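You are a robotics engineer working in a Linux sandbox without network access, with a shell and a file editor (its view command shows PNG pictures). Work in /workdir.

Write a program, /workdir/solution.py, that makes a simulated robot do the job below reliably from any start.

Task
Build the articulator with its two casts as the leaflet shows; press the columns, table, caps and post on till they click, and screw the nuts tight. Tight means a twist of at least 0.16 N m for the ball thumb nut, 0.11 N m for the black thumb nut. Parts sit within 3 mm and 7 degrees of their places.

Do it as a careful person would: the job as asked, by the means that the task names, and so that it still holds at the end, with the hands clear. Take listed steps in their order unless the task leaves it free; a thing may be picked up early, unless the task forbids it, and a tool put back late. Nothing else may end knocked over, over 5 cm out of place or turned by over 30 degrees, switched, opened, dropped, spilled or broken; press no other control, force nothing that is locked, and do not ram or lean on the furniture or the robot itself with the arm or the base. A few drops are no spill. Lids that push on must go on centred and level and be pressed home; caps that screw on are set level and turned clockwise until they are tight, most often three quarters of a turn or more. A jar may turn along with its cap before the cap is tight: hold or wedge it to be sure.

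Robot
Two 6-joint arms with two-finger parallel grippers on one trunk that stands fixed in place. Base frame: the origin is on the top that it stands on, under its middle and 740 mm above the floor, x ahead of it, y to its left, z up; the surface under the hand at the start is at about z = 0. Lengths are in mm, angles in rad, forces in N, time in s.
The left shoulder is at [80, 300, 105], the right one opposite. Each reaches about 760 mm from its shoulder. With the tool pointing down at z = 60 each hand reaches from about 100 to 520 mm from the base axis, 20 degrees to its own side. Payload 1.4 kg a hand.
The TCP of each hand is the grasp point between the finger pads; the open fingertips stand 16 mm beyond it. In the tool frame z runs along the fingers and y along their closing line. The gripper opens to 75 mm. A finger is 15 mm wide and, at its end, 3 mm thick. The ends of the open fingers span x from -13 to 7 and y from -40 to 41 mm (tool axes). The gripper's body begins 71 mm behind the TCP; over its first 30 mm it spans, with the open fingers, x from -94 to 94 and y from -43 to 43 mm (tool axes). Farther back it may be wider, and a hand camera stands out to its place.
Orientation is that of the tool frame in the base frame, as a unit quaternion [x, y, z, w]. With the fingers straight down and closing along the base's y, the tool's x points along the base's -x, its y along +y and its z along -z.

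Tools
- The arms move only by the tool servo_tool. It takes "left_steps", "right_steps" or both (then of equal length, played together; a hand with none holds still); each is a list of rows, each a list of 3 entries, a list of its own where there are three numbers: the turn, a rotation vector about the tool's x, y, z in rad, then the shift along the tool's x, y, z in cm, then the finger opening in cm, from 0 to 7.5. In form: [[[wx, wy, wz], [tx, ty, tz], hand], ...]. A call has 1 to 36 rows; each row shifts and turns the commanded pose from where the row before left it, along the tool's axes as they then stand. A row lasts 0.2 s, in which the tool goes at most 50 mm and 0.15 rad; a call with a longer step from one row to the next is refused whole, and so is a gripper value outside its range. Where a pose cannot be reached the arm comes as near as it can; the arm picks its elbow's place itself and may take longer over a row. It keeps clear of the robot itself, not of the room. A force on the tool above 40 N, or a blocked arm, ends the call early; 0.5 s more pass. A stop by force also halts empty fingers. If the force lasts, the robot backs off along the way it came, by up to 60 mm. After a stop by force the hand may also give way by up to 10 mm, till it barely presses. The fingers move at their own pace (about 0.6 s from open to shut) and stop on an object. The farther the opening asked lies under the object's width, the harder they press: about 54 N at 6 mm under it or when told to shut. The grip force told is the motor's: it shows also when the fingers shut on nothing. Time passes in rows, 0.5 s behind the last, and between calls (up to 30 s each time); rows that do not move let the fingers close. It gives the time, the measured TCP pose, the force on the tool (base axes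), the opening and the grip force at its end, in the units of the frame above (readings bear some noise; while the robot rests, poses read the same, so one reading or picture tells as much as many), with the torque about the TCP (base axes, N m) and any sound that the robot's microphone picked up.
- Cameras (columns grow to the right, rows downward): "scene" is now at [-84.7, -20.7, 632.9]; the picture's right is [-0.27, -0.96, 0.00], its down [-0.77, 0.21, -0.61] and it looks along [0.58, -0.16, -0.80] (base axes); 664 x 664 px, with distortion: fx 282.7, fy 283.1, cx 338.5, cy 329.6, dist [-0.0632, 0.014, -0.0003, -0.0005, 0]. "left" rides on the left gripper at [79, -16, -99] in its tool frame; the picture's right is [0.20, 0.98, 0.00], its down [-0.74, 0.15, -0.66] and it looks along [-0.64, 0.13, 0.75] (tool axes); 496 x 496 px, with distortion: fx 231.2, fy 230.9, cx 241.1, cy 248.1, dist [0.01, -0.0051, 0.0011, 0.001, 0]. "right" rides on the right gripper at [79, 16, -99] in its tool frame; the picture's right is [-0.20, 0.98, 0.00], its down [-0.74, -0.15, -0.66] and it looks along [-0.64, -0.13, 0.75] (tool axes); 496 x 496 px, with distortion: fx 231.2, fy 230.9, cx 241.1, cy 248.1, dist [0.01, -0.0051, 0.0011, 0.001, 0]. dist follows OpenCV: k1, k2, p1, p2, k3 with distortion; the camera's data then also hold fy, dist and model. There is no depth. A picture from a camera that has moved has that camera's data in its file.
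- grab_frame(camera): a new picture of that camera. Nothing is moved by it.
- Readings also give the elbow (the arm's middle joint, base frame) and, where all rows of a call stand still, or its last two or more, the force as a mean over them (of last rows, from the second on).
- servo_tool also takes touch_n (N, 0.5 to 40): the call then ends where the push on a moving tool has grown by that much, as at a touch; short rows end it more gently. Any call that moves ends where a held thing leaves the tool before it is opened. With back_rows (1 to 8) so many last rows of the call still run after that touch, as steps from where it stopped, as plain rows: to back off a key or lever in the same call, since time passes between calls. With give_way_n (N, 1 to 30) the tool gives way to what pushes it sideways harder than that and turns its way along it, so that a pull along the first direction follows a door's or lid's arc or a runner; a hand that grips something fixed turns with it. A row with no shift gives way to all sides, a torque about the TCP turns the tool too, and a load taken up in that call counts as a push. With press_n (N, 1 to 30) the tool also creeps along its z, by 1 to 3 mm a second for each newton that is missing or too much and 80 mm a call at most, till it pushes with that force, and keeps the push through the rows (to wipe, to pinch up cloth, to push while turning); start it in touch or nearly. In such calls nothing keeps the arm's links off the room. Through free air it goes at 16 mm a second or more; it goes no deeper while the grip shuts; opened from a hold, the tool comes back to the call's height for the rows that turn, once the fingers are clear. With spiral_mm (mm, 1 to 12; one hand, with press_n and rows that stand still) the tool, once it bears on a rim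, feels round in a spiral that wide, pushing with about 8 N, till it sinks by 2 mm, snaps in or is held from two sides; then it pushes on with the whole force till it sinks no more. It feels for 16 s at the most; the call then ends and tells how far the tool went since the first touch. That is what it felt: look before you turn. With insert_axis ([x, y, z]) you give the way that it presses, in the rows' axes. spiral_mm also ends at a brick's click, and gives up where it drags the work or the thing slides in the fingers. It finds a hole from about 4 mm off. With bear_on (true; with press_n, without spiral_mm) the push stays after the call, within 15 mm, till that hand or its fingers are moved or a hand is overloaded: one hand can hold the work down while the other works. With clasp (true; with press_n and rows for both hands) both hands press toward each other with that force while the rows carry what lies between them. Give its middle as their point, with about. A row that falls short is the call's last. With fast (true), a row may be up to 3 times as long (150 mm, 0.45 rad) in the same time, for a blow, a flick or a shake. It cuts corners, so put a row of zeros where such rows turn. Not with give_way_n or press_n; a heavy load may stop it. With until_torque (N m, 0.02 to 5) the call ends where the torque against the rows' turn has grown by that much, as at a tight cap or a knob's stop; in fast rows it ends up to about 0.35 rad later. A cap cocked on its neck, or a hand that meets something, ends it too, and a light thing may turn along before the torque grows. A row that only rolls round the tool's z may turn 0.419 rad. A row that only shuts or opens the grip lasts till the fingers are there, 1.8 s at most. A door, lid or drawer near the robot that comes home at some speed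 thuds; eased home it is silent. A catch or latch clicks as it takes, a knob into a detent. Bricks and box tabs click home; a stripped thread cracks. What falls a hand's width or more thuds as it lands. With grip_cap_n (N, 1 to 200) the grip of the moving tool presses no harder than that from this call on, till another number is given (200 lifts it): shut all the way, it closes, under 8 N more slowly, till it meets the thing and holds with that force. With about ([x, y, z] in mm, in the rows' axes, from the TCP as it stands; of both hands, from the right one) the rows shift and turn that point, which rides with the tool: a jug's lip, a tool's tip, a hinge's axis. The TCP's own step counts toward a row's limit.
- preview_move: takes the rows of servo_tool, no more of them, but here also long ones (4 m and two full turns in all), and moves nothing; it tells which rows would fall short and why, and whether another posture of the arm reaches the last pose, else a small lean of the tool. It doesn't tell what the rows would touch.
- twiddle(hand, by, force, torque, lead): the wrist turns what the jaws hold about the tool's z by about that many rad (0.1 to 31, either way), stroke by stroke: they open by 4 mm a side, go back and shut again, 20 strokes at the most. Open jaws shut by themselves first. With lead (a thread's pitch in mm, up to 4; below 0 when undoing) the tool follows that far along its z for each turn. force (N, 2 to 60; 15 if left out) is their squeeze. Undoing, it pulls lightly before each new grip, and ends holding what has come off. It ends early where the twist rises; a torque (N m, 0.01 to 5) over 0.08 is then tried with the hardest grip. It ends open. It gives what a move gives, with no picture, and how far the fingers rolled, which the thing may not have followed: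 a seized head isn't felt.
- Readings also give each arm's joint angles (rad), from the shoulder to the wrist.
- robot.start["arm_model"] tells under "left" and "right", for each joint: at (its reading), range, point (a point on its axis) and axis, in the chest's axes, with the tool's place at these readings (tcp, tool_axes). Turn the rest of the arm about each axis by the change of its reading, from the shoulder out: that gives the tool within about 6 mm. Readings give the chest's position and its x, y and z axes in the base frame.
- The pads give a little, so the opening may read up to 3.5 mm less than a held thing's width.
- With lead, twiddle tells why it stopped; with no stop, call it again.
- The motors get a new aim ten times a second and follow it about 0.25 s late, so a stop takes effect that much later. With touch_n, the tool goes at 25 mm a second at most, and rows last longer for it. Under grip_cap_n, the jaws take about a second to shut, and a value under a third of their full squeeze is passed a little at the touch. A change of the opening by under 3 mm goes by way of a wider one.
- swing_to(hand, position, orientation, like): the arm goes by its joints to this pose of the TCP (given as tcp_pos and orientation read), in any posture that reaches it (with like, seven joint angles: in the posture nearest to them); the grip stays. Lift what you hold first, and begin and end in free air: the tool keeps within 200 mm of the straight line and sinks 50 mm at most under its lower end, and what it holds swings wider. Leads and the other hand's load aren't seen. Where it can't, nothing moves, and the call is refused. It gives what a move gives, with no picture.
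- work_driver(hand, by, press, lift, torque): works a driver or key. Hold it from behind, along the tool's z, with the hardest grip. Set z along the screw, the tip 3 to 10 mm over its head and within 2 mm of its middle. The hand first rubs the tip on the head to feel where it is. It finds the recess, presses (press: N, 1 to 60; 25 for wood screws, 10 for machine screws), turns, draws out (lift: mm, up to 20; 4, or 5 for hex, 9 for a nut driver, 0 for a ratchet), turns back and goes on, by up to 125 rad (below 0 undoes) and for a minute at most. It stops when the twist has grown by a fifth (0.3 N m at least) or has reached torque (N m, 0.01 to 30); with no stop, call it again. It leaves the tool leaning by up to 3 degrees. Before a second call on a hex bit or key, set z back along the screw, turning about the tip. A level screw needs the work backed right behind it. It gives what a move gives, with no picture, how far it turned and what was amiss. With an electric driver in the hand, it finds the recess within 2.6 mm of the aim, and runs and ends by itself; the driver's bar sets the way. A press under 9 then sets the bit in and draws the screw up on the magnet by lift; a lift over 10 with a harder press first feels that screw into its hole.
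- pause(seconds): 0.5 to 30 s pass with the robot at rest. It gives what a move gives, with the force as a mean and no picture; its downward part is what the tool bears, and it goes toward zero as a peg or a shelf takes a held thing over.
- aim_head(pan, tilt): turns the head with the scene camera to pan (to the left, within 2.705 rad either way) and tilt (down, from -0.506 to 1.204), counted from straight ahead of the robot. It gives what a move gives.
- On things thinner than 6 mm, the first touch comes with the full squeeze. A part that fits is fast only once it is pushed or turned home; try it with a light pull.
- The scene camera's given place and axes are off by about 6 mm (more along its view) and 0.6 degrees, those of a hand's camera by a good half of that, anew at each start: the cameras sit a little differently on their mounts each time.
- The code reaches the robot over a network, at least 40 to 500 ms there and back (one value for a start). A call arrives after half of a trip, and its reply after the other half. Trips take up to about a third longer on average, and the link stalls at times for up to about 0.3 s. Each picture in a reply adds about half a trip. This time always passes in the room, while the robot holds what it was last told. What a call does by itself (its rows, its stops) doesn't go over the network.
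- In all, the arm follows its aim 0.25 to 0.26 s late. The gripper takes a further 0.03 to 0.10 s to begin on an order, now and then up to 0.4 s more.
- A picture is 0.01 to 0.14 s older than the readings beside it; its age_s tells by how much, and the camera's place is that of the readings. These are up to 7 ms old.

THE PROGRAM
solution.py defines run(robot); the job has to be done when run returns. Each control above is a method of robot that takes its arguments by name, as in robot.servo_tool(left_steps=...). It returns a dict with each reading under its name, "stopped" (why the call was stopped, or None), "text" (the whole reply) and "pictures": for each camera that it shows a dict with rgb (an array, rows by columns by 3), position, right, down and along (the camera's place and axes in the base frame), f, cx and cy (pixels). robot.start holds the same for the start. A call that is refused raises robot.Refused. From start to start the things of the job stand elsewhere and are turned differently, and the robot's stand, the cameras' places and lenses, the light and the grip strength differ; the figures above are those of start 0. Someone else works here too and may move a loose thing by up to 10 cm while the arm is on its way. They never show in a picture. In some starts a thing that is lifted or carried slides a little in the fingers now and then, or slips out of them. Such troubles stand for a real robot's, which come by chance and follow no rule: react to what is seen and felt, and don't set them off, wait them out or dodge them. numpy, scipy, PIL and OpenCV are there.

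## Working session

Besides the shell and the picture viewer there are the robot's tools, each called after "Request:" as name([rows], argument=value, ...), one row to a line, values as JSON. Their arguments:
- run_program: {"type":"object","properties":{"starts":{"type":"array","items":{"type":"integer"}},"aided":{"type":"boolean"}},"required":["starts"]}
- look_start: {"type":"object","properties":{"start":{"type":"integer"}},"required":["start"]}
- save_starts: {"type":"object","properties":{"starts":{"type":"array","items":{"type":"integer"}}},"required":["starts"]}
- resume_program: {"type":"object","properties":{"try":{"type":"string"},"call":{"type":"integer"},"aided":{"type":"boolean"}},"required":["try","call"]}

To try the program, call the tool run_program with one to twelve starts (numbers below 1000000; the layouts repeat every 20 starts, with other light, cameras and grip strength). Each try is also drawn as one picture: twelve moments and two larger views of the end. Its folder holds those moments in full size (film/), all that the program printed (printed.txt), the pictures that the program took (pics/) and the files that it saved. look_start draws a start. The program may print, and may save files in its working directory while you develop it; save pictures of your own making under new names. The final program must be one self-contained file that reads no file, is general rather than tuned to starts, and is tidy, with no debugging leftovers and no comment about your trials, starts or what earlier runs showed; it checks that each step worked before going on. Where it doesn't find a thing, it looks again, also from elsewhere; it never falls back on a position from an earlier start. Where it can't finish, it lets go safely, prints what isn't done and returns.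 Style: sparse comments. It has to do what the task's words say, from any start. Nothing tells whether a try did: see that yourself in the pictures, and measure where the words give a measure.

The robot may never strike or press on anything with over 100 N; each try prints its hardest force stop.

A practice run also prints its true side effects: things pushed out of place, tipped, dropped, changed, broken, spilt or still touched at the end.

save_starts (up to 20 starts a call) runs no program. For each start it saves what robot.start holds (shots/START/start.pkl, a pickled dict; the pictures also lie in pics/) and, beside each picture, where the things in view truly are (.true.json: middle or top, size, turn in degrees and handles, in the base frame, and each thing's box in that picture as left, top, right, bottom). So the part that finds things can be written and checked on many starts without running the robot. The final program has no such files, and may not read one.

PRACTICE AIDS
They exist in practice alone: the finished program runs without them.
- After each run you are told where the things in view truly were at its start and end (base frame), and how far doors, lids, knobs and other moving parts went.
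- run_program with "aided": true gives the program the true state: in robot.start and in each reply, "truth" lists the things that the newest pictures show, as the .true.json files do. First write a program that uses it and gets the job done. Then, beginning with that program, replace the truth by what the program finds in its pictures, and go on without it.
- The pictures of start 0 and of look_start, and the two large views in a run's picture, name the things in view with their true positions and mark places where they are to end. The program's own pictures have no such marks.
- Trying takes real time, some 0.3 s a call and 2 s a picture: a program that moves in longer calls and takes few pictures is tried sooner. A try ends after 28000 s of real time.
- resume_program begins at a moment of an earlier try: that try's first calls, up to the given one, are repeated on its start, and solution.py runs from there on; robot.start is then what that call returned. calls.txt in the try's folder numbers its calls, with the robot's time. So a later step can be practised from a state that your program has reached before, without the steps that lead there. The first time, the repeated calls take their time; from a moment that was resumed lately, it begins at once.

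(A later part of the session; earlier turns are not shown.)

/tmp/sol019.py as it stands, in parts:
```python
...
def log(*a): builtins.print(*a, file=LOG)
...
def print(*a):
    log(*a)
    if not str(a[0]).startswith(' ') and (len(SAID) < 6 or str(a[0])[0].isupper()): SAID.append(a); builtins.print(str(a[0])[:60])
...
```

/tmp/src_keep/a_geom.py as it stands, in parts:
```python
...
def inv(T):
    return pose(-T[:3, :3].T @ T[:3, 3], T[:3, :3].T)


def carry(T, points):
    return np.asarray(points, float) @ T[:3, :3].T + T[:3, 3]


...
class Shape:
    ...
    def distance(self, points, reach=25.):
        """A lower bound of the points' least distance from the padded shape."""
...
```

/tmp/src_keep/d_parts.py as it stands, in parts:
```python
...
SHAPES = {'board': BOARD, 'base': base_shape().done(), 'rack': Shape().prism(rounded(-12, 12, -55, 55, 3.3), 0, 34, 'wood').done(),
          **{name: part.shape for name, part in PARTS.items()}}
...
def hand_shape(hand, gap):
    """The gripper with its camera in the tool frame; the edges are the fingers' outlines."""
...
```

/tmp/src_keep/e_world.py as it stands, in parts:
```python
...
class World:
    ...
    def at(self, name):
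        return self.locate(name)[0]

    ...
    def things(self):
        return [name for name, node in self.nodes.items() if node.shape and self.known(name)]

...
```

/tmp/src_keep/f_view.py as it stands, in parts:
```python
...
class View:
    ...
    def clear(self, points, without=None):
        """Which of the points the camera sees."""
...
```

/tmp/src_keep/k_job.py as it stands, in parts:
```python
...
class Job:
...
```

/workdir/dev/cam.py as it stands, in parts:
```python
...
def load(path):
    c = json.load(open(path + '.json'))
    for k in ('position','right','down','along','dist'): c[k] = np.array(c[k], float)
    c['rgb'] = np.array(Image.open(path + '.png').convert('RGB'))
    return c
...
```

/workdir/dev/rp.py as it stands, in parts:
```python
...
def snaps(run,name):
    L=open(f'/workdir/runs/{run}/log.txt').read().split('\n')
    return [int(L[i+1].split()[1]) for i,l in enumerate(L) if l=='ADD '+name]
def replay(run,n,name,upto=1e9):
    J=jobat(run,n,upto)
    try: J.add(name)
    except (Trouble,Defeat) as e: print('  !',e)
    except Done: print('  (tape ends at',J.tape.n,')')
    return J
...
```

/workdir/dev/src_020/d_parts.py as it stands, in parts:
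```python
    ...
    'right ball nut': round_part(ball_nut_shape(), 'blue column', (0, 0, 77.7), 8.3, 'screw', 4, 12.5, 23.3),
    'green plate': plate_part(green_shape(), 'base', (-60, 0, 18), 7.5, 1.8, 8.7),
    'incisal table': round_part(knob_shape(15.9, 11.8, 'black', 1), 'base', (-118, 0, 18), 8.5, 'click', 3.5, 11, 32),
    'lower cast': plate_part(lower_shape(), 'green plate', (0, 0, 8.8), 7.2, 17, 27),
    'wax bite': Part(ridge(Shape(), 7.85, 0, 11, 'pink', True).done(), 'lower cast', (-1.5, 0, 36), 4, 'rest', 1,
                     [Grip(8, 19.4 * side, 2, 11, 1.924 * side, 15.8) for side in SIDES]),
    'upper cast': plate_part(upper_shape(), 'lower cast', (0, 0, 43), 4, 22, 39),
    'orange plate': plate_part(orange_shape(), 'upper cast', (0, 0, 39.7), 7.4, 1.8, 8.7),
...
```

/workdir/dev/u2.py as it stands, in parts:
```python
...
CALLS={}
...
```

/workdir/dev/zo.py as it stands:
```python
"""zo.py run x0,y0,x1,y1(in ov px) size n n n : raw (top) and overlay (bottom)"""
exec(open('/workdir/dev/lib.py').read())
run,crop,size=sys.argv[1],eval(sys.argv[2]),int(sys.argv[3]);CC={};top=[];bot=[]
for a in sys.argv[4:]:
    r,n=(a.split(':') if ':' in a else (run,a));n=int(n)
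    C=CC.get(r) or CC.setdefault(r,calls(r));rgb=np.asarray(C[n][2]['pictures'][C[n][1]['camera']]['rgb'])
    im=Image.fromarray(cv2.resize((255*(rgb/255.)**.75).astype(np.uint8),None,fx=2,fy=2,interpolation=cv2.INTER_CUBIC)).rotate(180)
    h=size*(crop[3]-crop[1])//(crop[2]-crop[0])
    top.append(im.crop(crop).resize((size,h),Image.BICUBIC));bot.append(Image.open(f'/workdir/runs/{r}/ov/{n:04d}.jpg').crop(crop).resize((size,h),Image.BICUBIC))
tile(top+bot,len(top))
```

```bash
cd /workdir; cat src/f_view.py src/g_hunt.py
```

```text
# ---------------------------------------------------------------- fitting pictures

Edges = namedtuple('Edges', 'pixel normal length move outward')
Match = namedtuple('Match', 'edge length tint share')


def weighted(matches):
    matches = list(matches)
    return sum(m.edge * m.length for m in matches) / max(sum(m.length for m in matches), 1)


def matched(match):
    return match is not None and match.edge > (.62 if match.tint > .3 else .8)


def telling(match):
    """Whether enough of a thing should show to say that it is not there."""
    return match is not None and match.share > .45 and match.length > 45


class View:
    """Fits the things to one picture and so corrects the world."""

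    def __init__(self, world, camera, data):
        self.world, self.picture, self.hand = world, Picture(data), camera if camera in HANDS else None
        self.camera, self.matches = camera + ' camera' if self.hand else camera, {}
        if self.hand:
            world.follow(camera, self.picture.told @ inv(world.mounts[camera]), world.q[camera])
        elif not world.known(camera):
            world.put(camera, None, self.picture.told, (4, 4, 4, .006, .006, .006))
        self.arms = [(world.limbs(hand), np.eye(4), 5) for hand in HANDS if hand != camera]
        self.balance()

    def balance(self):
        """Sets the picture's colours right by the board."""
        if self.world.known('board'):
            points = carry(self.world.at('board'), BOARD.skin[0][BOARD.skin[1][:, 2] > .9][::4])
            points = points[self.clear(points)]
            if len(points) > 12:
                self.picture.balance(BOARD_COLOUR / np.median(self.picture.sample(self.pixels(points)), axis=0))

    def pixels(self, points):
        return self.picture.project(carry(inv(self.world.at(self.camera)), points))

    def clear(self, points, without=None):
        """Which of the points the camera sees."""
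        world, C = self.world, self.world.at(self.camera)
        local = carry(inv(C), points)
        seen = (local[:, 2] > 50) & (np.hypot(local[:, 0], local[:, 1]) < 1.75 * local[:, 2])
        seen &= self.picture.inside(self.picture.project(local))
        blockers = [(world.shape(n), world.at(n), -.25) for n in world.things() if n not in ('board', without)]
        blockers += [(world.shape(h), world.at(h), 1.2 if h == self.hand else 8) for h in HANDS if h != without]
        for shape, T, margin in blockers + self.arms:
            i, back = np.flatnonzero(seen), inv(T)
            if len(i):
                seen[i] = ~shape.hides(carry(back, C[:3, 3]), carry(back, points[i]), margin)
        return seen

    def visible(self, names):
        """For each thing the edge samples and skin samples that should show, and their share of all."""
        world, eye, samples, points = self.world, self.world.at(self.camera)[:3, 3], [], [np.empty((0, 3))]
        for name in names:
            T, shape = world.at(name), world.shape(name)
            near = carry(inv(T), eye)
            skin = np.flatnonzero((unit(near - shape.skin[0]) * shape.skin[1]).sum(1) > .35)
            samples += [shape.showing(near), skin[:0] if name in HANDS + ('board',) else skin[::len(skin) // 120 + 1]]
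            points += [carry(T, shape.point[samples[-2]]), carry(T, shape.skin[0][samples[-1]])]
        seen = self.clear(np.concatenate(points), self.hand if self.hand in names else None)
        seen = np.split(seen, np.cumsum([len(i) for i in samples]))
        return {name: (samples[2 * k][seen[2 * k]], samples[2 * k + 1][seen[2 * k + 1]], seen[2 * k].mean())
                for k, name in enumerate(names) if seen[2 * k].sum() >= 12}

    def motion(self, T, local):
        """Pixels of a thing's points, and how they move with a step of its pose T (camera axes)."""
        points = carry(T, local)
        pixel = self.picture.project(points)
        slope = (self.picture.project(points[:, None] + .1 * np.eye(3)) - pixel[:, None]).transpose(0, 2, 1) * 10
        return pixel, np.concatenate([slope, cross((points - T[:3, 3])[:, None], slope)], 2)

    def edges(self, shape, T, index):
        pixel, move = self.motion(T, shape.point[index])
        along, outward = (np.einsum('nij,nj->ni', move[:, :, :3], v @ T[:3, :3].T)
                          for v in (shape.step[index], unit(shape.n1[index] + shape.n2[index])))
        normal = unit(along[:, ::-1] * (1, -1))
        return Edges(pixel, normal, np.minimum(np.linalg.norm(along, axis=1), 4), move, (outward * normal).sum(1))

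    def search(self, shown, cover, chance):
        """A beam search along the directions in which the things' place in the picture is least sure.
        Returns the step of the states and what stays of their covariance, or None where they are sure."""
        world, lines, skins = self.world, [], []
        values, vectors = np.linalg.eigh(cover)
        root = vectors * np.sqrt(np.maximum(values, 0))
        for name, (index, skin, _) in shown.items():
            (T, J), shape = world.relative(name, self.camera), world.shape(name)
            edges, (spots, shift) = self.edges(shape, T, index), self.motion(T, shape.skin[0][skin])
            lines.append((edges.pixel, edges.normal, edges.length, edges.move @ (J @ root)))
            skins.append((spots, shape.skin[2][skin], shift @ (J @ root)))
        lines, skins = ([np.concatenate(c) for c in zip(*rows)] for rows in (lines, skins))
        pixel, normal, length, move = (c[np.random.default_rng(0).permutation(len(c))[:300]] for c in lines)
        spots, colours, shift = (c[np.random.default_rng(0).permutation(len(c))[:120]] for c in skins)
        across = np.einsum('ni,nik->nk', normal, move) * np.sqrt(length / length.sum())[:, None]
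        sizes, ways = (part[:7] for part in np.linalg.svd(across, full_matrices=False)[1:])
        if sizes[0] < .9:
            return None
        move, shift = ((m @ ways.T).reshape(-1, len(ways)).T.astype(np.float32) for m in (move, shift))
        best, width = np.zeros((1, len(ways))), np.full(len(ways), 1.1)
        for blur, keep in ((6, 200), (6, 200), (3, 150), (3, 100), (1.5, 40), (1.5, 10), (1.5, 1)):
            if sizes[0] > 1.2 * blur or blur < 2:
                count = int(np.clip(np.prod(np.maximum(3 * sizes / blur, 1)) * 6, 300, 3500))
                trials = np.r_[best, best[chance.integers(len(best), size=count)] + chance.normal(size=(count, len(ways))) * width]
                score = self.picture.edge_score(pixel + (trials @ move).reshape(len(trials), -1, 2), normal, length / length.mean(), blur)
                score += .4 * self.picture.tint_score(spots + (trials @ shift).reshape(len(trials), -1, 2), colours)
                best = trials[np.argsort(.003 * (trials ** 2).sum(1) - score)[:keep]]
                width = np.minimum(.45 * blur / np.maximum(sizes, 1e-6), .5)
        left = np.minimum((.1 * sizes[0] + .5) / np.maximum(sizes, 1e-6), 1)
        taken = root @ (ways * np.sqrt(1 - left ** 2)[:, None]).T
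        return root @ (best[0] @ ways), cover - taken @ taken.T

    def measure(self, name, shown, reach):
        """What a thing's edges tell of its pose in the camera's frame: information and pull."""
        (T, J), shape, (index, skin, share) = self.world.relative(name, self.camera), self.world.shape(name), shown
        edges = self.edges(shape, T, index)
        offset, strength, contrast = self.picture.find_edges(edges.pixel, edges.normal, reach)
        offset = offset + .2 * np.tanh(2 * contrast)
        A = np.c_[np.einsum('ni,nij->nj', edges.normal, edges.move), np.tanh(2 * contrast), edges.outward]
        weight = edges.length * 1.2 * strength ** 2 / (strength ** 2 + 100) / (1 + (offset / (reach / 3.5)) ** 2) ** 2
        H, pull = A.T @ (A * weight[:, None]), A.T @ (weight * offset)
        biases = H[:6, 6:] @ np.linalg.inv(H[6:, 6:] + np.diag([1 / .15 ** 2, 1 / .12 ** 2]))
        H, pull = H[:6, :6] - biases @ H[6:, :6], pull[:6] - biases @ pull[6:]
        grain = .25 * norm(carry(T, shape.middle)) / self.picture.focal[0]
        flaws = np.linalg.inv(np.eye(6) + H * np.square(np.r_[[grain] * 3, [.001 + .5 * grain / shape.radius] * 3]))
        length = edges.length.sum() + 1e-6
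        tint = self.picture.tint_score(self.picture.project(carry(T, shape.skin[0][skin])), shape.skin[2][skin])
        match = Match(edges.length @ ((abs(offset) < 1) & (strength > 3)) / length, length, tint if len(skin) else 1., share)
        return J, flaws @ H, flaws @ pull, match

    def fit(self, names, boldness=1.5, seed=0):
        """Updates the world with these things' edges, and returns how well each matched."""
        world, total, chance = self.world, np.zeros(self.world.size), np.random.default_rng(seed)
        rough, shown = world.cover * boldness, self.visible(names)
        for _ in range(2):
            found = self.search(shown, rough, chance) if shown else None
            if found is None:
                break
            step, rough = found
            world.apply(step)
            total += step
            shown = self.visible(names)
        if not shown:
            return {}
        for reach in (3.5, 3, 2.3, 2):
            found = {name: self.measure(name, samples, reach) for name, samples in shown.items()}
            J = np.concatenate([f[0] for f in found.values()])
            HJ = np.concatenate([f[1] @ f[0] for f in found.values()])
            pull = np.concatenate([f[2] for f in found.values()])
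            reachable = world.cover @ J.T
            gain = np.linalg.solve((np.eye(len(J)) + HJ @ reachable).T, reachable.T).T
            step = gain @ (pull + HJ @ total) - total
            world.apply(step)
            total += step
        cover = world.cover - gain @ HJ @ world.cover
        world.cover = (cover + cover.T) / 2
        return {name: f[3] for name, f in found.items()}

    def quality(self, matches):
        """How well the picture matched, leaving out one loose thing that may have been moved."""
        roots = {name: self.world.root(name) for name in matches}
        rests = [[m for name, m in matches.items() if roots[name] != root] for root in set(roots.values()) - {'board'}]
        return max([weighted(matches.values())] + [weighted(rest) - .08 for rest in rests if sum(m.length for m in rest) > 400])

    def best_fit(self, names, good=.78, least=.6, tries=(1.5, 3, 8)):
        """Fits more boldly till the match is good. A poor match leaves the world as it was."""
        before, best = self.world.save(), None
        for seed, boldness in enumerate(tries):
            self.world.restore(before)
            matches = self.fit(names, boldness, seed)
            if best is None or self.quality(matches) > best[0] + .02:
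                best = self.quality(matches), matches, self.world.save()
            if best[0] >= good or not matches:
                break
        self.world.restore(best[2] if best[0] >= least else before)
        return best[1]

    def face(self, name):
        """Takes a plain knob to be the other way up if the end that shows says so: only its foot has a hole."""
        shape, eye = SHAPES[name], self.world.relative(self.camera, name)[0][:3, 3]
        top, ring = eye[2] > shape.middle[2], circle(1, n=8)
        points = carry(self.world.at(name), np.c_[np.r_[1.3 * ring, 5.4 * ring], np.full(16, top * shape.high[2])])
        if name in PLAIN and abs(unit(eye - shape.middle)[2]) > .45 and self.clear(points, name).all():
            hole, rim = self.picture.sample(self.pixels(points)).reshape(2, 8, 3).sum(2)
            if (hole.mean() < .8 * np.median(rim)) == top:
                self.world.flip(name)

    def find_board(self):
        """Finds the place where a rectangle of the board's size covers most of its colour."""
        cell, best = 6, (0, None)
        grid = np.stack(np.meshgrid(np.arange(40, 660, cell), np.arange(-620, 620, cell), -BOARD.low[2], indexing='ij'), -1)[:, :, 0]
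        points = grid.reshape(-1, 3)
        evidence = (self.picture.tint('board')[self.picture.cells(self.pixels(points))] - .25) * self.clear(points)
        offsets = np.stack(np.meshgrid(*[np.arange(-64, 65) * cell] * 2, 0, indexing='ij'), -1)[:, :, 0]
        for yaw in np.arange(-np.pi / 2, np.pi / 2, .025):
            inside = (abs(carry(flat(yaw=-yaw), offsets))[..., :2] < BOARD.high[:2]).all(-1).astype(float)
            score = cv2.filter2D(evidence.reshape(grid.shape[:2]), -1, inside, borderType=cv2.BORDER_CONSTANT) / inside.sum()
            if score.max() > best[0]:
                best = score.max(), flat(*points[score.argmax()], yaw)
        if best[0] > .08:
            self.world.put('board', None, best[1], spread(50, .5, .002, .2))
            self.world.expect('board', self.camera, self.world.relative('board', self.camera)[0], (3, 3, 3, .01, .01, .01))
            self.balance()
        return best[0] > .08


# ---------------------------------------------------------------- finding missing things

GREYS = ('white', 'steel', 'black')
BACK = BOARD.high[0] + 45
WAYS = np.array([rot(UP * 2.4 * k) @ (np.sqrt(1 - z * z), 0, z) for k, z in enumerate(np.linspace(-.99, .99, 96))])
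Guess = namedtuple('Guess', 'parent local sigma pivot handicap')
Finding = namedtuple('Finding', 'merit name match world')


def draw(weights, count):
    """So many indices, spread evenly over the weights."""
    total = np.cumsum(weights)
    return np.searchsorted(total, (np.arange(count) + .5) / count * total[-1])


def ground(points):
    """The height of the board or of the table at these places in the board's frame."""
    return BOARD.low[2] * (abs(points[..., :2]) > BOARD.high[:2]).any(-1)


@lru_cache(None)
def aspect(shape, way):
    """What shows of a shape from one of WAYS, about its middle: both ends of 48 short edges, 32 points on its skin
    and 16 just outside its outline; the skin's colours; its size."""
    eye, around = shape.middle + 220 * WAYS[way], np.c_[circle(1, n=16), np.zeros(16)] @ toward(UP, WAYS[way]).T
    edge = shape.showing(eye)
    length = np.linalg.norm(cross(shape.step[edge], WAYS[way]), axis=1) * ~shape.hides(eye, shape.point[edge])
    facing = np.maximum(shape.skin[1] @ WAYS[way], 0) * ~shape.hides(eye, shape.skin[0])
    edge, skin = edge[draw(length, 48)], draw(facing, 32)
    halo = shape.corners[(shape.corners @ around.T).argmax(0)] + 3.5 * around
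    points = np.r_[shape.point[edge], shape.point[edge] + unit(shape.step[edge]), shape.skin[0][skin], halo] - shape.middle
    return points.astype(np.float32), np.searchsorted(shape.colours, shape.skin[2][skin]), facing.sum()


class Hunt:
    """Looks all over one picture for a thing, in what the known things leave unexplained. Works in the board's frame."""
    CELL = 4

    def __init__(self, view, name, chance):
        world, picture, self.shape = view.world, view.picture, SHAPES[name]
        self.view, self.world, self.name, self.chance = view, world, name, chance
        self.camera = world.relative(view.camera, 'board')[0]
        self.eye, cells = self.camera[:3, 3], np.arange(self.CELL / 2, picture.size, self.CELL)
        rays = cv2.undistortPoints((np.array(list(product(cells, cells)))[:, None, ::-1] - picture.centre) / picture.focal, np.eye(3), picture.dist)
        rays = np.insert(rays[:, 0], 2, 1, axis=1) @ self.camera[:3, :3].T
        self.rays = rays / np.maximum(-rays[:, 2:], .05)
        floor = self.eye + self.rays * self.eye[2]
        self.tops, bare = ground(floor), np.ones(len(floor))
        explained = np.where(self.spread_out(self.tops < 0), picture.tint('white'), picture.tint('board'))
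        for other in world.things()[1:] + list(HANDS):
            shape, T = world.shape(other), world.relative(other, 'board')[0]
            free = shape.sight(carry(inv(T), self.eye), carry(inv(T), floor), 1.5)
            bare[free < 1] = np.minimum(bare[free < 1], .25 * (other not in HANDS))
            self.tops[free < 1] = np.maximum(self.tops, self.eye[2] * (1 - free) - 1.5)[free < 1]
            where = np.flatnonzero(self.spread_out(free < 1))
            for colour in () if other in HANDS else shape.colours:
                explained[where] = np.maximum(explained[where], picture.tint(colour)[where])
        tints, bare = np.array([picture.tint(colour) for colour in self.shape.colours]), self.spread_out(bare)
        self.evidence = (tints * (1 - explained) * (bare > 0) - (1 - tints) * bare).astype(np.float32)
        self.main, self.behind = self.evidence[self.shape.colours.index(self.shape.colour)], self.spread_out(self.tops - 5)

    def spread_out(self, coarse):
        size = self.view.picture.size
        return cv2.resize(coarse.reshape(size // self.CELL, -1).astype(np.float32), (size, size), interpolation=cv2.INTER_NEAREST).ravel()

    def nearby(self, points):
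        ahead = points[..., 0] * np.sign(self.world.at('board')[0, 0])
        return (ahead < BACK + 10) & (abs(points[..., :2]) < BOARD.high[:2] + 150).all(-1)

    def aspects(self, R, middle):
        ways, which = np.unique((((self.eye - middle)[:, None] @ R)[:, 0] @ WAYS.T).argmax(1), return_inverse=True)
        return [np.array(column)[which] for column in zip(*[aspect(self.shape, way) for way in ways])]

    def cues(self, R, middle, blur):
        """For many poses, given as axes and middles: their edges, their colour, its spill round them, and their size."""
        picture, back = self.view.picture, inv(self.camera)
        points, colours, size = self.aspects(R, middle)
        pixels = picture.project(points @ (back[:3, :3] @ R).transpose(0, 2, 1).astype(np.float32) + carry(back, middle)[:, None].astype(np.float32))
        cells = picture.cells(pixels)
        shown = ((points @ R[:, 2, :, None])[..., 0] + middle[:, 2:] > self.behind[cells]) & picture.inside(pixels, 0)
        edge = picture.edge_score(pixels[:, :48], (pixels[:, 48:96] - pixels[:, :48])[..., ::-1] * (1, -1), shown[:, :48], blur)
        tint = (self.evidence[colours, cells[:, 96:128]] * shown[:, 96:128]).mean(1)
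        return edge, tint, np.maximum(self.main[cells[:, 128:]], 0).mean(1), size

    def appraise(self, R, middle, blur):
        edge, tint, spill, size = self.cues(R, middle, blur)
        return (edge + .6 * (tint - spill)) * size ** .15

    def scatter(self, count, poses, free):
        """Random poses that cover a pixel of the thing's main colour."""
        shape, chance, size = self.shape, self.chance, self.view.picture.size
        weight = np.maximum(cv2.resize(self.main.reshape(size, size), (size // self.CELL,) * 2, interpolation=cv2.INTER_AREA).ravel() + .15, 0) ** 3
        floor = self.eye + self.rays * (self.eye[2] - self.tops[:, None])
        hint = self.world.nodes[self.name]
        if hint.parent:
            weight *= .05 + np.exp(-np.square(floor - carry(hint.local, shape.middle))[:, :2].sum(1) / 130 ** 2)
        i = draw(weight * self.nearby(floor) + 1e-9, count)
        R = Rotation.from_rotvec(chance.uniform(0, 2 * np.pi, (count, 1)) * UP).as_matrix() @ np.array(poses)[chance.integers(len(poses), size=count), :3, :3]
        R = Rotation.from_rotvec(chance.normal(size=(count, 3)) * chance.choice((.1, .3, .8), (count, 1)) * free).as_matrix() @ R
        points, colours, _ = self.aspects(R, floor[i])
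        pick = ((np.array(shape.colours)[colours] == shape.colour) + chance.random(colours.shape)).argmax(1)
        arm = (R @ points[np.arange(count), 96 + pick, :, None])[..., 0]
        height = arm[:, 2] - (R[:, 2] @ (shape.outermost - shape.middle).T).min(1)
        middle = self.eye + self.rays[i] * (self.eye[2] - height[:, None]) - arm
        return R, middle - self.rays[i] * np.where(free & (chance.random(count) < .6), self.tops[i], ground(middle))[:, None]

    def guesses(self, poses, free):
        """The likeliest poses, found by many climbers. Unless free, they keep lying on the ground."""
        shape, chance, effort = self.shape, self.chance, 1 + 3 * free + (len(poses) > 1)
        starts = [self.scatter(4000, poses, free) for _ in range(effort)]
        R, middle, score = (np.concatenate(c) for c in zip(*[(*start, self.appraise(*start, 6)) for start in starts]))
        sigma = np.r_[5, 5, .05 * free, np.array([free, free, 1]) * min(7 / shape.radius, .3)]

        def best(count, cell):
            order = np.argsort(-score)
            axes = R[order][:, :, 2:] if TURNS[self.name] == 0 else abs(R[order]) if TURNS[self.name] == 2 else R[order]
            return order[np.sort(thinned(np.c_[middle[order], shape.radius * axes.reshape(len(R), -1)], cell))[:count]]

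        for blur, count, reach in [(6, 60, 1), (6, 40, .7), (3, 25, .45), (3, 12, .3), (1.5, 6, .15)]:
            for _ in range(1 + free):
                keep, tries = best(count * effort, 12), 900 // count
                step = (chance.normal(size=(len(keep), tries, 6)) * sigma * reach * (np.arange(tries) > 0)[:, None]).reshape(-1, 6)
                R, middle = np.repeat(R[keep], tries, axis=0), np.repeat(middle[keep], tries, axis=0)
                R, middle = Rotation.from_rotvec(step[:, 3:]).as_matrix() @ R, middle + step[:, :3] * (1, 1, 0) + step[:, 2:3] * (middle - self.eye)
                score = self.appraise(R, middle, blur)
                keep = score.reshape(-1, tries).argmax(1) + np.arange(len(keep)) * tries
                R, middle, score = R[keep], middle[keep], score[keep]
        return [pose(middle[k] - R[k] @ shape.middle, R[k]) for k in best(2 + effort, 20) if score[k] > .7 * score.max()]

    def candidates(self, anyhow):
        """What to try: the thing's own places, then all over the ground."""
        world, name, part, turn = self.world, self.name, PARTS.get(self.name), min(3 / self.shape.radius, .15)
        if part and world.nodes[name].parent and world.known(part.on):
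            loose = min(part.depth / 3, 3)
            yield Guess(part.on, raised(pose(part.seat), loose), spread(1, loose, .03, .03), part.depth * UP, -.06)
        if name == 'base' and world.nodes[name].parent:
            yield Guess('board', world.nodes[name].local, spread(20, .05, .001, .15), self.shape.middle, 0)
        taken = [world.nodes[pin].local[1, 3] for pin in PINS if world.nodes[pin].parent == 'rack']
        for y in RACK_HOLES if name in PINS and world.known('rack') else ():
            if all(abs(y - other) > 12 for other in taken):
                yield Guess('rack', flat(0, y), spread(.6, .2, .05, 0), 20 * UP, -.1)
        for poses, free in [(rests(name)[:1], False)] * (name not in PINS) + [(rests(name), False), (rests(name), True)] * anyhow:
            guesses = self.guesses(poses, free)
            for T in guesses + [T @ self.shape.reversal for T in guesses[:2] if anyhow and name not in PLAIN]:
                sigma = spread(3, 3, turn, turn) if free else spread(3, .05, .001, turn)
                yield Guess('board', T, sigma, self.shape.middle, .05 * free + .02 * (T[2, 2] < .7))

    def plausible(self):
        """Whether the thing could lie as it is put: near the board, inside nothing, not afloat, and standing out in the picture."""
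        world, shape, T = self.world, self.shape, self.world.relative(self.name, 'board')[0]
        points = carry(T, shape.cloud)
        low = (points[:, 2] - ground(points)).min()
        gap = min([world.shape(other).distance(carry(world.relative('board', other)[0], points), 9)
                   for other in world.things()[1:] if world.root(other) != world.root(self.name)], default=9)
        _, tint, spill, _ = self.cues(T[None, :3, :3], carry(T, shape.middle)[None], 3)
        borne = gap < 5 or low < 5 and (shape.footings @ T[2, :3]).max() > .97
        return (self.nearby(points.mean(0)) and low > -6 and gap > -4.5 and borne and spill[0] < .4
                and (tint[0] > .1 or shape.colour in GREYS[:2]))

    def findings(self, anyhow, lenient):
        """The candidates that match the picture once they are fitted to it. The world stays as it was."""
        world, name, before, found = self.world, self.name, self.world.save(), []
        for parent, local, sigma, pivot, handicap in list(self.candidates(anyhow)):
            world.put(name, parent, local, np.zeros(6))
            world.loosen(name, sigma, pivot)
            matches = self.view.fit(world.family(name))
            match, edge = matches.get(name), weighted(matches.values())
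            needed = (.85 if self.shape.colour in GREYS[:2] and self.shape.radius < 80 else .74) - .08 * lenient + handicap
            if match and edge > needed and match.tint > (.25 if edge > .9 else .45) and match.share > .4 / len(matches) ** .5 and (parent != 'board' or self.plausible()):
                self.view.face(name)
                found.append(Finding((edge - .6 - 2 * handicap + .15 * match.tint) * match.length, name, match, world.save()))
            world.restore(before)
        return found
```

```bash
cd /workdir; cat > /tmp/q2.py <<'E'
import re,glob
for f in sorted(glob.glob('runs/01[6-9]_start*/log.txt')+glob.glob('runs/020_start*/log.txt')):
    cur=None;o=[]
    for l in open(f):
        l=re.sub(' +',' ',l.strip())
        if l.startswith('ADD '): cur=l[4:]
        elif cur=='wax bite':
            v=[float(x) for x in re.findall(r'-?\d+\.?\d*',l)]
            if l.startswith('plan') and 'pitch' in l: o.append(re.sub(r'plan \S+ (\w)\w+ \S+ (grip\d) pitch (\S+).*',r'\1 \2 p\3',l))
            if l.startswith('off') and 'hand' not in o[-1]: o.append('hand%.1f,%.1f'%(v[6],v[8])) if not any('hand' in x for x in o) else 0
            if l.startswith('seen') and len(o)<9: o.append('%.1f'%v[2])
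    print(f[5:8],f[14:16],' '.join(o))
E
python3 /tmp/q2.py
```

```text
016 20 
016 21 r grip0 p8 hand16.4,18.3 -0.9
016 22 r grip0 p8 hand13.8,16.4 -0.4
016 23 r grip0 p16 hand15.2,16.4 -0.7
017 24 
017 25 
017 26 r grip0 p8 hand16.8,17.8 -0.8
017 27 
017 28 
017 29 
017 30 
017 31 
017 32 
017 33 
017 34 
017 35 
018 36 r grip0 p8 hand14.1,16.9 -0.7
018 37 r grip0 p16 hand16.5,15.6 -0.7
018 38 r grip0 p16 hand16.6,16.1 -0.5
018 39 r grip0 p16 hand16.2,16.5 -0.4
018 40 r grip0 p16 r grip0 p16 hand15.9,14.4 -0.3
018 41 r grip0 p8 hand15.4,18.5 -0.3
018 42 r grip0 p8 hand16.7,19.4 -0.5
018 43 r grip0 p16 hand15.5,16.0 -0.3 r grip0 p0 3.6 3.5
018 44 r grip0 p16 hand14.6,15.4 -1.1
018 45 r grip0 p16 hand15.6,15.6 -1.1
018 46 r grip0 p8 hand15.0,16.6 -0.4
018 47 r grip0 p8 hand14.8,16.7 -0.6
019 48 r grip0 p16 hand16.7,16.0 -0.6
019 49 r grip0 p8 hand15.3,15.6 -0.8
019 50 r grip0 p16 hand16.4,16.3 -0.9
019 51 r grip0 p8 hand17.5,19.2 -0.4
019 52 r grip0 p8 hand15.2,16.4 -0.0
019 53 r grip0 p8 hand15.4,17.3 -0.6
019 54 r grip0 p8 hand14.8,17.8 -1.1
019 55 r grip0 p8 l grip0 p0 r grip0 p24 hand16.9,14.3 3.3 3.3 r grip0 p0
019 56 r grip0 p8 hand15.5,16.7 0.1
019 57 r grip0 p16 hand16.0,14.5 -0.6
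019 58 r grip0 p16 hand15.9,16.2 -0.5
019 59 r grip0 p16 hand15.3,15.2 -0.5
020 60 r grip0 p16 hand16.5,17.1 -0.7
020 61 r grip0 p8 hand14.6,19.6 -0.2
020 62 r grip0 p8 hand15.4,16.0 -1.1
020 63 r grip0 p16 hand15.0,16.2 -0.3
020 64 r grip0 p16 hand15.5,16.1 -0.7 r grip0 p0
020 65 r grip0 p16 hand16.8,14.9 -0.9
020 66 r grip0 p8 hand15.6,18.1 -0.8
020 67 r grip0 p8 hand14.2,16.9 -0.4
020 68 r grip0 p16 hand15.1,14.4 -0.2 r grip0 p0
020 69 r grip0 p8 hand15.8,19.7 -0.5
020 70 r grip0 p16 hand16.0,15.5 -0.7
020 71 l grip0 p0 hand14.1,16.4 7.8 7.8 8.3 8.5 8.6 8.2 8.4 l grip1 p16
```

```bash
cd /workdir; cat > /tmp/q3.py <<'E'
exec(open('/workdir/dev/rp.py').read())
import io,contextlib
pts=[]
def fin(self,hand):
    w=self.world;H=w.at(hand);g=w.gap[hand];sh=hand_shape(hand,round(g));name=self.arms.load[hand]
    best=None
    for n in w.things():
        if n in('board',name): continue
        c=carry(inv(H)@w.at(n),SHAPES[n].cloud);c=c[(c[:,0]<-20)&(c[:,2]<-15)&(c[:,2]>-75)]
        if len(c):
            d=sh.distance(c,20)
            if d<9:
                ds=np.array([sh.distance(p[None],20) for p in c]);i=ds.argmin()
                pts.append((run,name,n,round(d,1),c[i].round(1),round(abs(c[i][1])-g/2,1)))
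    raise Done
Job.finish=fin
for s in range(60,72):
    run='020_start%d'%s
    for name in ('green plate','lower cast','wax bite','upper cast'):
        n=snaps(run,name)
        if not n: continue
        with contextlib.redirect_stdout(io.StringIO()): replay(run,n[0],name)
    CALLS.clear()
for p in pts: print(*p)
E
time python3 /tmp/q3.py
```

```text
020_start60 lower cast cross bar 6.7 [-39.4 -50.3 -16.1] 19.5
020_start61 lower cast cross bar 8.8 [-40.1  52.4 -15.8] 21.6
020_start62 lower cast cross bar 7.6 [-42.3  49.  -15.5] 18.2
020_start64 lower cast cross bar 6.0 [-38.1 -49.5 -16.2] 18.7
020_start66 lower cast cross bar 4.8 [-38.1 -48.8 -17.4] 18.0
020_start67 lower cast cross bar 6.4 [-39.6 -50.2 -16.7] 19.4
020_start68 lower cast cross bar 6.3 [-39.3 -50.1 -16.5] 19.2
020_start70 lower cast cross bar 6.4 [-39.5 -49.9 -15.8] 19.0
real	1m26.389s
user	1m23.574s
sys	0m2.408s
```

```bash
cd /workdir; python3 dev/zo.py 020_start62 "430,510,590,670" 250 202 216 220 224 228 232; grep -A4 "ADD black nut" runs/020_start62/log.txt | cut -c1-200 | head; sed -n 468,474p runs/020_start62/log.txt | cut -c1-200; cat src/c_cam.py | sed -n 40,105p
```

```text
ADD black nut
SNAP 323
  plan 0.3s right c0.37 grip0 pitch 8 slant 8 yaw 83
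324 t784  r=15rows [-78.  -43.5 144.4] [-0.4   0.04 -1.4 ] g43 -> [404.7, -43.7, 75.1] F [-0.6, -0.8, 1.3] M [-0.07, 0.02, -0.04] gap 43.4 0.1
  FIND 1.2s {'black nut': ([429, 14], 4, [0.94, 160.93, 0.87, 1.0])} still []
--
ADD black nut
SNAP 325
  plan 0.4s right c0.42 grip0 pitch 16 slant 20 yaw 82
326 t788  r=2rows [-60.7 -16.4  16.5] [-0.   -0.21  0.  ] g43 -> [428.3, 16.5, 72.9] F [4.9, 3.6, 1.3] M [-0.09, 0.0, 0.04] gap 43.4 0.1
ADD black nut
SNAP 323
  plan 0.3s right c0.37 grip0 pitch 8 slant 8 yaw 83
324 t784  r=15rows [-78.  -43.5 144.4] [-0.4   0.04 -1.4 ] g43 -> [404.7, -43.7, 75.1] F [-0.6, -0.8, 1.3] M [-0.07, 0.02, -0.04] gap 43.4 0.1
  FIND 1.2s {'black nut': ([429, 14], 4, [0.94, 160.93, 0.87, 1.0])} still []
325 LOOK right 1.4s all 0.80 {'left ball nut': [0.56, 194.79, 0.43, 0.38], 'black nut': [0.94, 160.93, 0.87, 1.0]}
the black nut is not where it was
        grid = np.asarray(pixels, np.float32)
        grid = grid.reshape(len(grid), -1, 2)
        out = [cv2.remap(self.image, g, None, how, borderMode=cv2.BORDER_REPLICATE)
               for g in np.array_split(grid, len(grid) // 30000 + 1)]
        return np.concatenate(out).reshape(np.shape(pixels)[:-1] + (3,))

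    def cells(self, pixels):
        u, v = np.moveaxis(np.clip(pixels + .5, 0, self.size - 1).astype(np.int32), -1, 0)
        return v * self.size + u

    def balance(self, gain):
        r, g, b = (self.image * gain.astype(np.float32)).reshape(-1, 3).T
        total = r + g + b
        self.hues, self.maps = (100 * (r - g) / (total + 30), 50 * (r + g - 2 * b) / (total + 30), total / 3), {}

    def tint(self, colour):
        """How well every pixel fits a colour (0 to 1)."""
        if colour not in self.maps:
            (a, b, light), (a0, b0, da, db, dark, bright) = self.hues, TINTS[colour]
            off = ((a - a0) / da) ** 2 + ((b - b0) / db) ** 2 + (np.maximum(np.maximum(dark - light, light - bright), 0) / 8) ** 2
            self.maps[colour] = 1 / (1 + (off / 3) ** 2)
        return self.maps[colour]

    def tint_score(self, pixels, colours):
        cells = self.cells(pixels)
        return sum(self.tint(c)[cells[..., colours == c]].sum(-1) for c in set(colours)) / max(len(colours), 1)

    def edge_score(self, pixels, normals, weights, blur):
        bins = np.rint(np.arctan2(normals[..., 1], normals[..., 0]) / np.pi * self.BINS).astype(np.int32) % self.BINS
        return (self.edge_map(blur).ravel()[bins * self.size ** 2 + self.cells(pixels)] * weights).mean(-1)

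    def edge_map(self, blur):
        """For each edge direction, how much every pixel looks like such an edge (0 to 1)."""
        if blur not in self.maps:
            gx, gy = (cv2.Sobel(self.image, cv2.CV_32F, *d, scale=1 / 8) for d in ((1, 0), (0, 1)))
            xx, xy, yy = (gx * gx).sum(2), (gx * gy).sum(2), (gy * gy).sum(2)
            size = np.sqrt(xx + yy)
            around = cv2.dilate(size, np.ones((3, 3)))
            strength = size / (around + 4) * (size / (around + 1e-3)) ** 2
            way = np.arctan2(2 * xy, xx - yy)
            layers = [strength * np.maximum(np.cos(way - k * 2 * np.pi / self.BINS), 0) ** 2
                      for k in range(self.BINS)]
            grow = np.ones((2 * int(blur // 2) + 1,) * 2)
            self.maps[blur] = np.array([cv2.GaussianBlur(cv2.dilate(m.astype(np.float32), grow), (0, 0), .7 * blur)
                                        for m in layers])
        return self.maps[blur]

    def find_edges(self, pixels, normals, reach):
        """Offset along each normal to the likeliest edge, its strength and its step in brightness."""
        offsets = np.arange(-reach - 1, reach + 1.01, 0.5)
        along = normals[:, ::-1] * (1, -1)
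        line = pixels[:, None] + offsets[None, :, None] * normals[:, None]
        profile = sum(self.sample(line + s * along[:, None], cv2.INTER_CUBIC) for s in (-.7, .7)) / 2
        slope = profile[:, 2:] - profile[:, :-2]
        size = np.linalg.norm(slope, axis=2)
        mid, before, after = size[:, 1:-1], size[:, :-2], size[:, 2:]
        offsets = offsets[2:-2]
        peak = np.where((mid >= before) & (mid > after), mid, 0)
        k = (np.sqrt(peak) * np.exp(-.5 * (offsets / (.6 * reach)) ** 2)).argmax(1)
        i = np.arange(len(k))
        bend = np.minimum(before[i, k] + after[i, k] - 2 * mid[i, k], -1e-6)
        offset = offsets[k] + np.clip(.25 * (before[i, k] - after[i, k]) / bend, -.25, .25)
        near, far = profile[i, np.maximum(k - 1, 0)], profile[i, np.minimum(k + 5, profile.shape[1] - 1)]
        contrast = (far - near).sum(1) / ((far + near).sum(1) + 1)
        return offset, peak[i, k], contrast
```

View /workdir/pics/a.png

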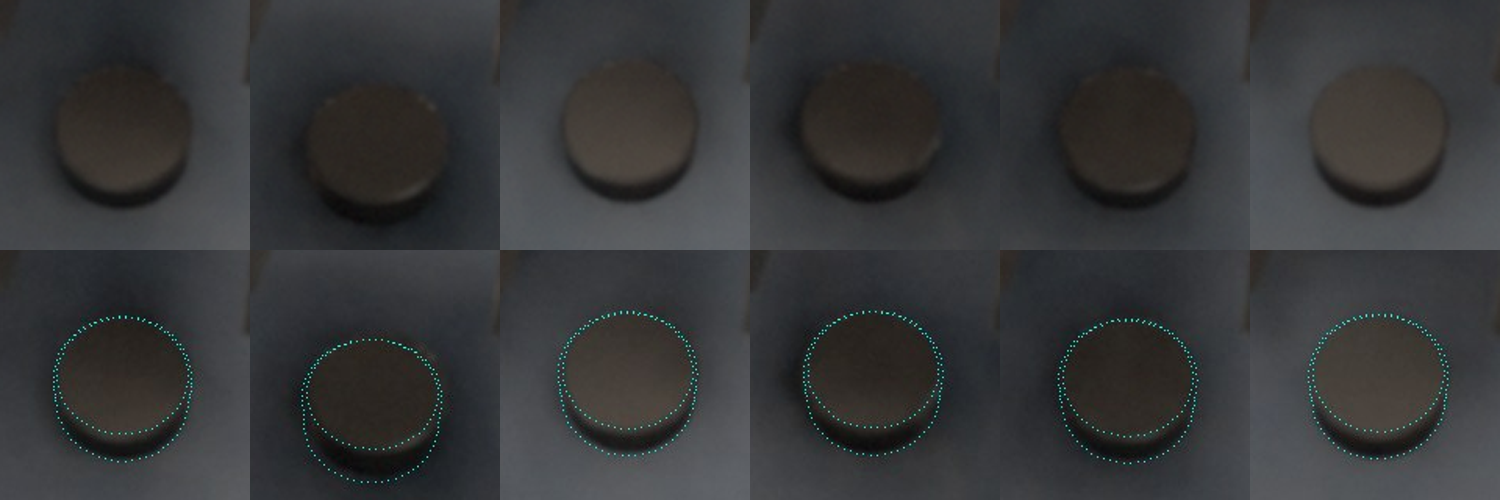

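```bash
cd /workdir; for s in 64 68; do n=$(grep -n "lost its place" runs/020_start$s/log.txt | head -1 | cut -d: -f1); sed -n $((n-22)),$((n+22))p runs/020_start$s/log.txt | sed -E 's/ +/ /g; s/ M \[[^]]*\]//' | cut -c1-190; echo ======; done
```

```text
253 LOOK right 0.3s all 0.94 {'wax bite': [0.99, 362.83, 0.82, 0.85]}
254 t650 r=4rows [ 4.1 -1.1 14.3] [-0. -0.01 -0. ] g0 -> [253.9, -59.2, 107.0] F [0.1, 0.5, 1.3] gap 14.7 49.9
255 LOOK right 0.2s all 0.94 {'wax bite': [0.99, 362.97, 0.8, 0.85]}
 off [-0.88 0.3 0.73] [-0.16 -0.15 -0.02] in hand [ 15.53 -15.46 16.13]
256 t654 r=8rows [ 4.8 -0.6 14.7] [-0. 0. -0.] g0 touch_n=14 -> [255.0, -59.5, 94.0] F [-0.2, 1.1, 8.6] gap 14.7 50.0
257 LOOK right 0.2s all 0.93 {'wax bite': [0.96, 361.76, 0.78, 0.85]}
 seen [ 0.67 0.04 -0.69] [-0.08 -0.03 -0.04]
258 t657 r=5rows [ -6.4 -0.1 -17.2] [-0. -0. 0.] g24 -> [254.9, -59.5, 107.4] F [1.1, -0.2, -2.0] gap 23.8 0.1
259 LOOK right 0.2s all 0.94 {'wax bite': [0.96, 400.8, 0.81, 1.0]}
 ends [-0.71 -0.12 35.43] [-0.7 0.33 -0.25]
ADD upper cast
SNAP 259
 plan 0.2s right c0.40 grip0 pitch 0 slant 0 yaw -42
260 t663 r=18rows [ -31.9 -370. 42.8] [0.29 0.32 1.03] g75 -> [229.5, -396.0, 84.5] F [3.3, -2.1, 1.7] gap 74.9 0.0
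261 LOOK right 0.2s all 0.97 {'upper cast': [0.98, 535.3, 0.99, 0.79]}
262 t666 r=4rows [ 1. 1.5 34.2] [-0. -0. -0.] g75 -> [230.2, -396.6, 51.8] F [-0.4, -0.6, 2.1] gap 74.9 0.1
263 LOOK right 0.1s all 0.98 {}
264 t668 r=2rows [0.6 0.7 5.7] [-0. 0. -0.] g75 -> [229.6, -395.9, 45.5] F [-0.4, -1.9, 1.8] gap 74.9 0.0
265 t670 r=1rows [0. 0. 0.] [0. 0. 0.] g0 grip_cap_n=200 -> [229.8, -394.9, 45.0] F [-3.5, 0.9, 0.0] gap 61.6 49.7
266 t672 r=2rows [ 0.2 0.1 -14.5] [ 0. 0. -0.] g0 -> [231.3, -394.9, 58.4] F [-0.1, 0.4, -3.7] gap 63.1 0.2
267 t678 r=25rows [179. 252.7 -74.8] [-0.08 0. 0.05] g0 -> [252.8, -76.6, 144.6] F [1.4, 1.1, -0.3] gap 61.0 49.9
268 LOOK right 0.6s all 0.92 {'upper cast': [1.0, 582.42, 0.98, 0.74]}
the wax bite has lost its place
ADD wax bite
SNAP 268
269 t685 r=23rows [-132.4 -237.1 34.4] [ 0.08 -0.01 -0.04] g0 -> [209.9, -338.2, 77.8] F [-0.8, 1.2, 0.4] gap 61.0 49.5
270 LOOK right 0.1s all 0.96 {'upper cast': [0.98, 582.0, 0.97, 0.74]}
271 t688 r=4rows [ 0.7 -0.2 13.2] [ 0. -0. -0.] g0 -> [209.5, -339.2, 64.6] F [0.8, 0.8, 1.2] gap 61.0 49.8
272 LOOK right 0.1s all 0.96 {'upper cast': [0.99, 581.78, 0.97, 0.74]}
 off [0.33 0.03 0.14] [ 0.17 -0.24 -0.05] in hand [ 3.16 -4.12 50.35]
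273 t691 r=6rows [ 0.7 0.2 10. ] [ 0. -0. -0.] g0 touch_n=10 -> [209.3, -338.8, 57.6] F [-2.0, 0.8, -0.8] gap 61.0 49.4 stopped in row 6 (right hand): the force on the tool changed
274 t694 r=5rows [ -1. -0.3 -21.2] [-0. -0. -0.] g70 -> [209.7, -338.5, 77.5] F [-0.2, 0.1, -2.6] gap 70.2 0.0
275 LOOK right 0.2s all 0.96 {'upper cast': [0.98, 565.78, 0.98, 0.79]}
ADD wax bite
SNAP 275
 plan 0.1s right c0.25 grip0 pitch 0 slant 0 yaw 18
276 t698 r=13rows [ 21.3 312.5 -46.6] [-0.18 0.04 -1.02] g30 -> [255.0, -55.4, 131.2] F [3.9, 2.8, 1.7] gap 30.1 0.2
277 LOOK right 0.3s all 0.91 {'wax bite': [0.51, 330.63, 0.82, 1.0]}
 FIND 1.8s {'wax bite': ([249, -84], 1, [0.95, 332.93, 0.84, 1.0])} still []
the wax bite is in its place after all
ADD upper cast
SNAP 277
 plan 0.3s right c0.50 grip1 pitch 0 slant 0 yaw 42
278 t705 r=11rows [ 163.8 -221.3 46.3] [ 0.03 0.04 -0.41] g75 -> [205.9, -340.0, 87.6] F [1.9, -0.8, 1.6] gap 75.0 0.0
279 LOOK right 0.2s all 0.98 {'upper cast': [0.99, 575.88, 0.96, 0.81]}
======
252 LOOK right 0.4s all 0.92 {'wax bite': [0.89, 301.37, 0.82, 0.83]}
253 t567 r=4rows [ 5.4 -0.6 14.1] [ 0. -0. -0.] g0 -> [253.3, -65.3, 100.6] F [1.7, 3.0, 1.7] gap 14.7 53.9
254 LOOK right 0.4s all 0.92 {'wax bite': [0.92, 301.18, 0.79, 0.83]}
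 off [-0.3 -1.14 -0.29] [-0.2 -0.18 0.12] in hand [ 15.1 -15.58 14.42]
255 t570 r=8rows [ 4.2 1. 14.4] [-0. 0. 0.] g0 touch_n=14 -> [254.0, -64.3, 89.2] F [2.3, 2.7, 9.6] gap 14.7 54.1
256 LOOK right 0.4s all 0.91 {'wax bite': [0.93, 300.81, 0.81, 0.83]}
 seen [ 0.81 0.37 -0.16] [-0.06 -0.56 0.39]
257 t573 r=5rows [ -6.9 -0.8 -20. ] [ 0. -0.01 -0. ] g24 -> [254.8, -63.7, 105.9] F [0.3, 0.4, -3.0] gap 23.7 0.1
258 LOOK right 0.3s all 0.92 {'wax bite': [0.88, 367.42, 0.81, 1.0]}
 ends [-0.82 0.18 35.68] [-0.41 0.45 0.46]
ADD upper cast
SNAP 258
 plan 0.3s right c0.39 grip0 pitch 0 slant 0 yaw -42
259 t578 r=16rows [ -26.9 -356.6 38.3] [0.19 0.32 1.08] g75 -> [232.6, -392.0, 86.0] F [-0.8, 1.5, 1.0] gap 75.0 0.0
260 LOOK right 0.2s all 0.93 {'upper cast': [0.99, 529.47, 0.98, 0.8]}
261 t580 r=4rows [ 0.4 0.4 35.5] [-0. 0. -0.] g75 -> [232.6, -391.7, 49.9] F [-0.6, -0.1, 2.2] gap 75.0 0.1
262 LOOK right 0.1s all 0.97 {}
263 t582 r=2rows [0.3 0.4 5. ] [-0. 0. -0.] g75 -> [232.9, -391.1, 44.2] F [-1.8, 1.3, 1.0] gap 75.0 0.0
264 t584 r=1rows [0. 0. 0.] [0. 0. 0.] g0 grip_cap_n=200 -> [232.9, -391.5, 44.0] F [-2.3, 2.5, 3.2] gap 61.6 53.2
265 t585 r=2rows [ -0.4 -0.3 -14.5] [ 0. 0. -0.] g0 -> [233.3, -391.8, 56.9] F [1.0, -0.1, -3.9] gap 61.6 53.7
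266 t591 r=25rows [180.8 249.9 -69.2] [-0.03 -0. 0.02] g0 -> [253.5, -80.0, 141.6] F [3.3, 3.3, -1.0] gap 61.6 54.2
267 LOOK right 0.5s all 0.92 {'upper cast': [0.98, 584.31, 0.97, 0.72]}
the wax bite has lost its place
ADD wax bite
SNAP 267
268 t598 r=23rows [-105.7 -250.4 49. ] [-0. 0.07 -0.4 ] g0 -> [232.0, -356.2, 64.9] F [1.1, 1.0, -0.8] gap 61.6 53.5
269 LOOK right 0.1s all 0.95 {'upper cast': [0.98, 594.47, 0.96, 0.74]}
270 t600 r=4rows [ 0.2 -0.4 13.8] [ 0. 0. -0.] g0 -> [230.9, -357.0, 51.8] F [-1.4, 0.9, 1.5] gap 61.6 53.6
271 LOOK right 0.2s all 0.96 {'upper cast': [0.99, 594.55, 0.98, 0.74]}
 off [-0.39 0.46 1.28] [ 0.15 -0.26 0.01] in hand [-0.47 -4.54 37.01]
272 t603 r=6rows [-0.3 0.1 10.8] [ 0. 0. -0.] g0 touch_n=10 -> [231.2, -357.0, 44.3] F [3.3, -1.3, 2.0] gap 61.6 53.5 stopped in row 6 (right hand): the force on the tool changed
273 t605 r=7rows [ 0.3 -0.2 -34.6] [ 0. -0. 0.] g71 -> [230.7, -357.4, 77.2] F [0.6, 0.7, -1.9] gap 70.9 0.1
274 LOOK right 0.2s all 0.96 {'upper cast': [0.99, 530.43, 0.99, 0.8]}
ADD wax bite
SNAP 274
 plan 0.1s right c0.21 grip0 pitch 0 slant 0 yaw 21
275 t609 r=14rows [-18.3 318.7 -43.7] [-0.09 0.01 -0.69] g30 -> [253.9, -58.6, 128.3] F [1.7, 1.6, 2.2] gap 29.9 0.1
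 FIND 1.9s {'wax bite': ([248, -83], 1, [0.91, 361.71, 0.89, 1.0])} still []
276 LOOK right 2.3s all 0.89 {'wax bite': [0.91, 361.71, 0.89, 1.0]}
the wax bite is in its place after all
ADD upper cast
SNAP 276
 plan 0.3s right c0.57 grip1 pitch 0 slant 0 yaw 64
277 t616 r=12rows [ 184.5 -210.4 37.1] [-0.02 0.02 -0.76] g75 -> [232.4, -363.5, 89.5] F [3.7, -0.2, 1.6] gap 74.9 0.1
278 LOOK right 0.2s all 0.92 {'upper cast': [0.96, 542.68, 0.96, 0.81]}
======
```

```bash
cd /workdir; python3 dev/zo.py 020_start64 "340,470,740,870" 370 268 277 020_start68:267 020_start68:276
```

```text
(no output)
```

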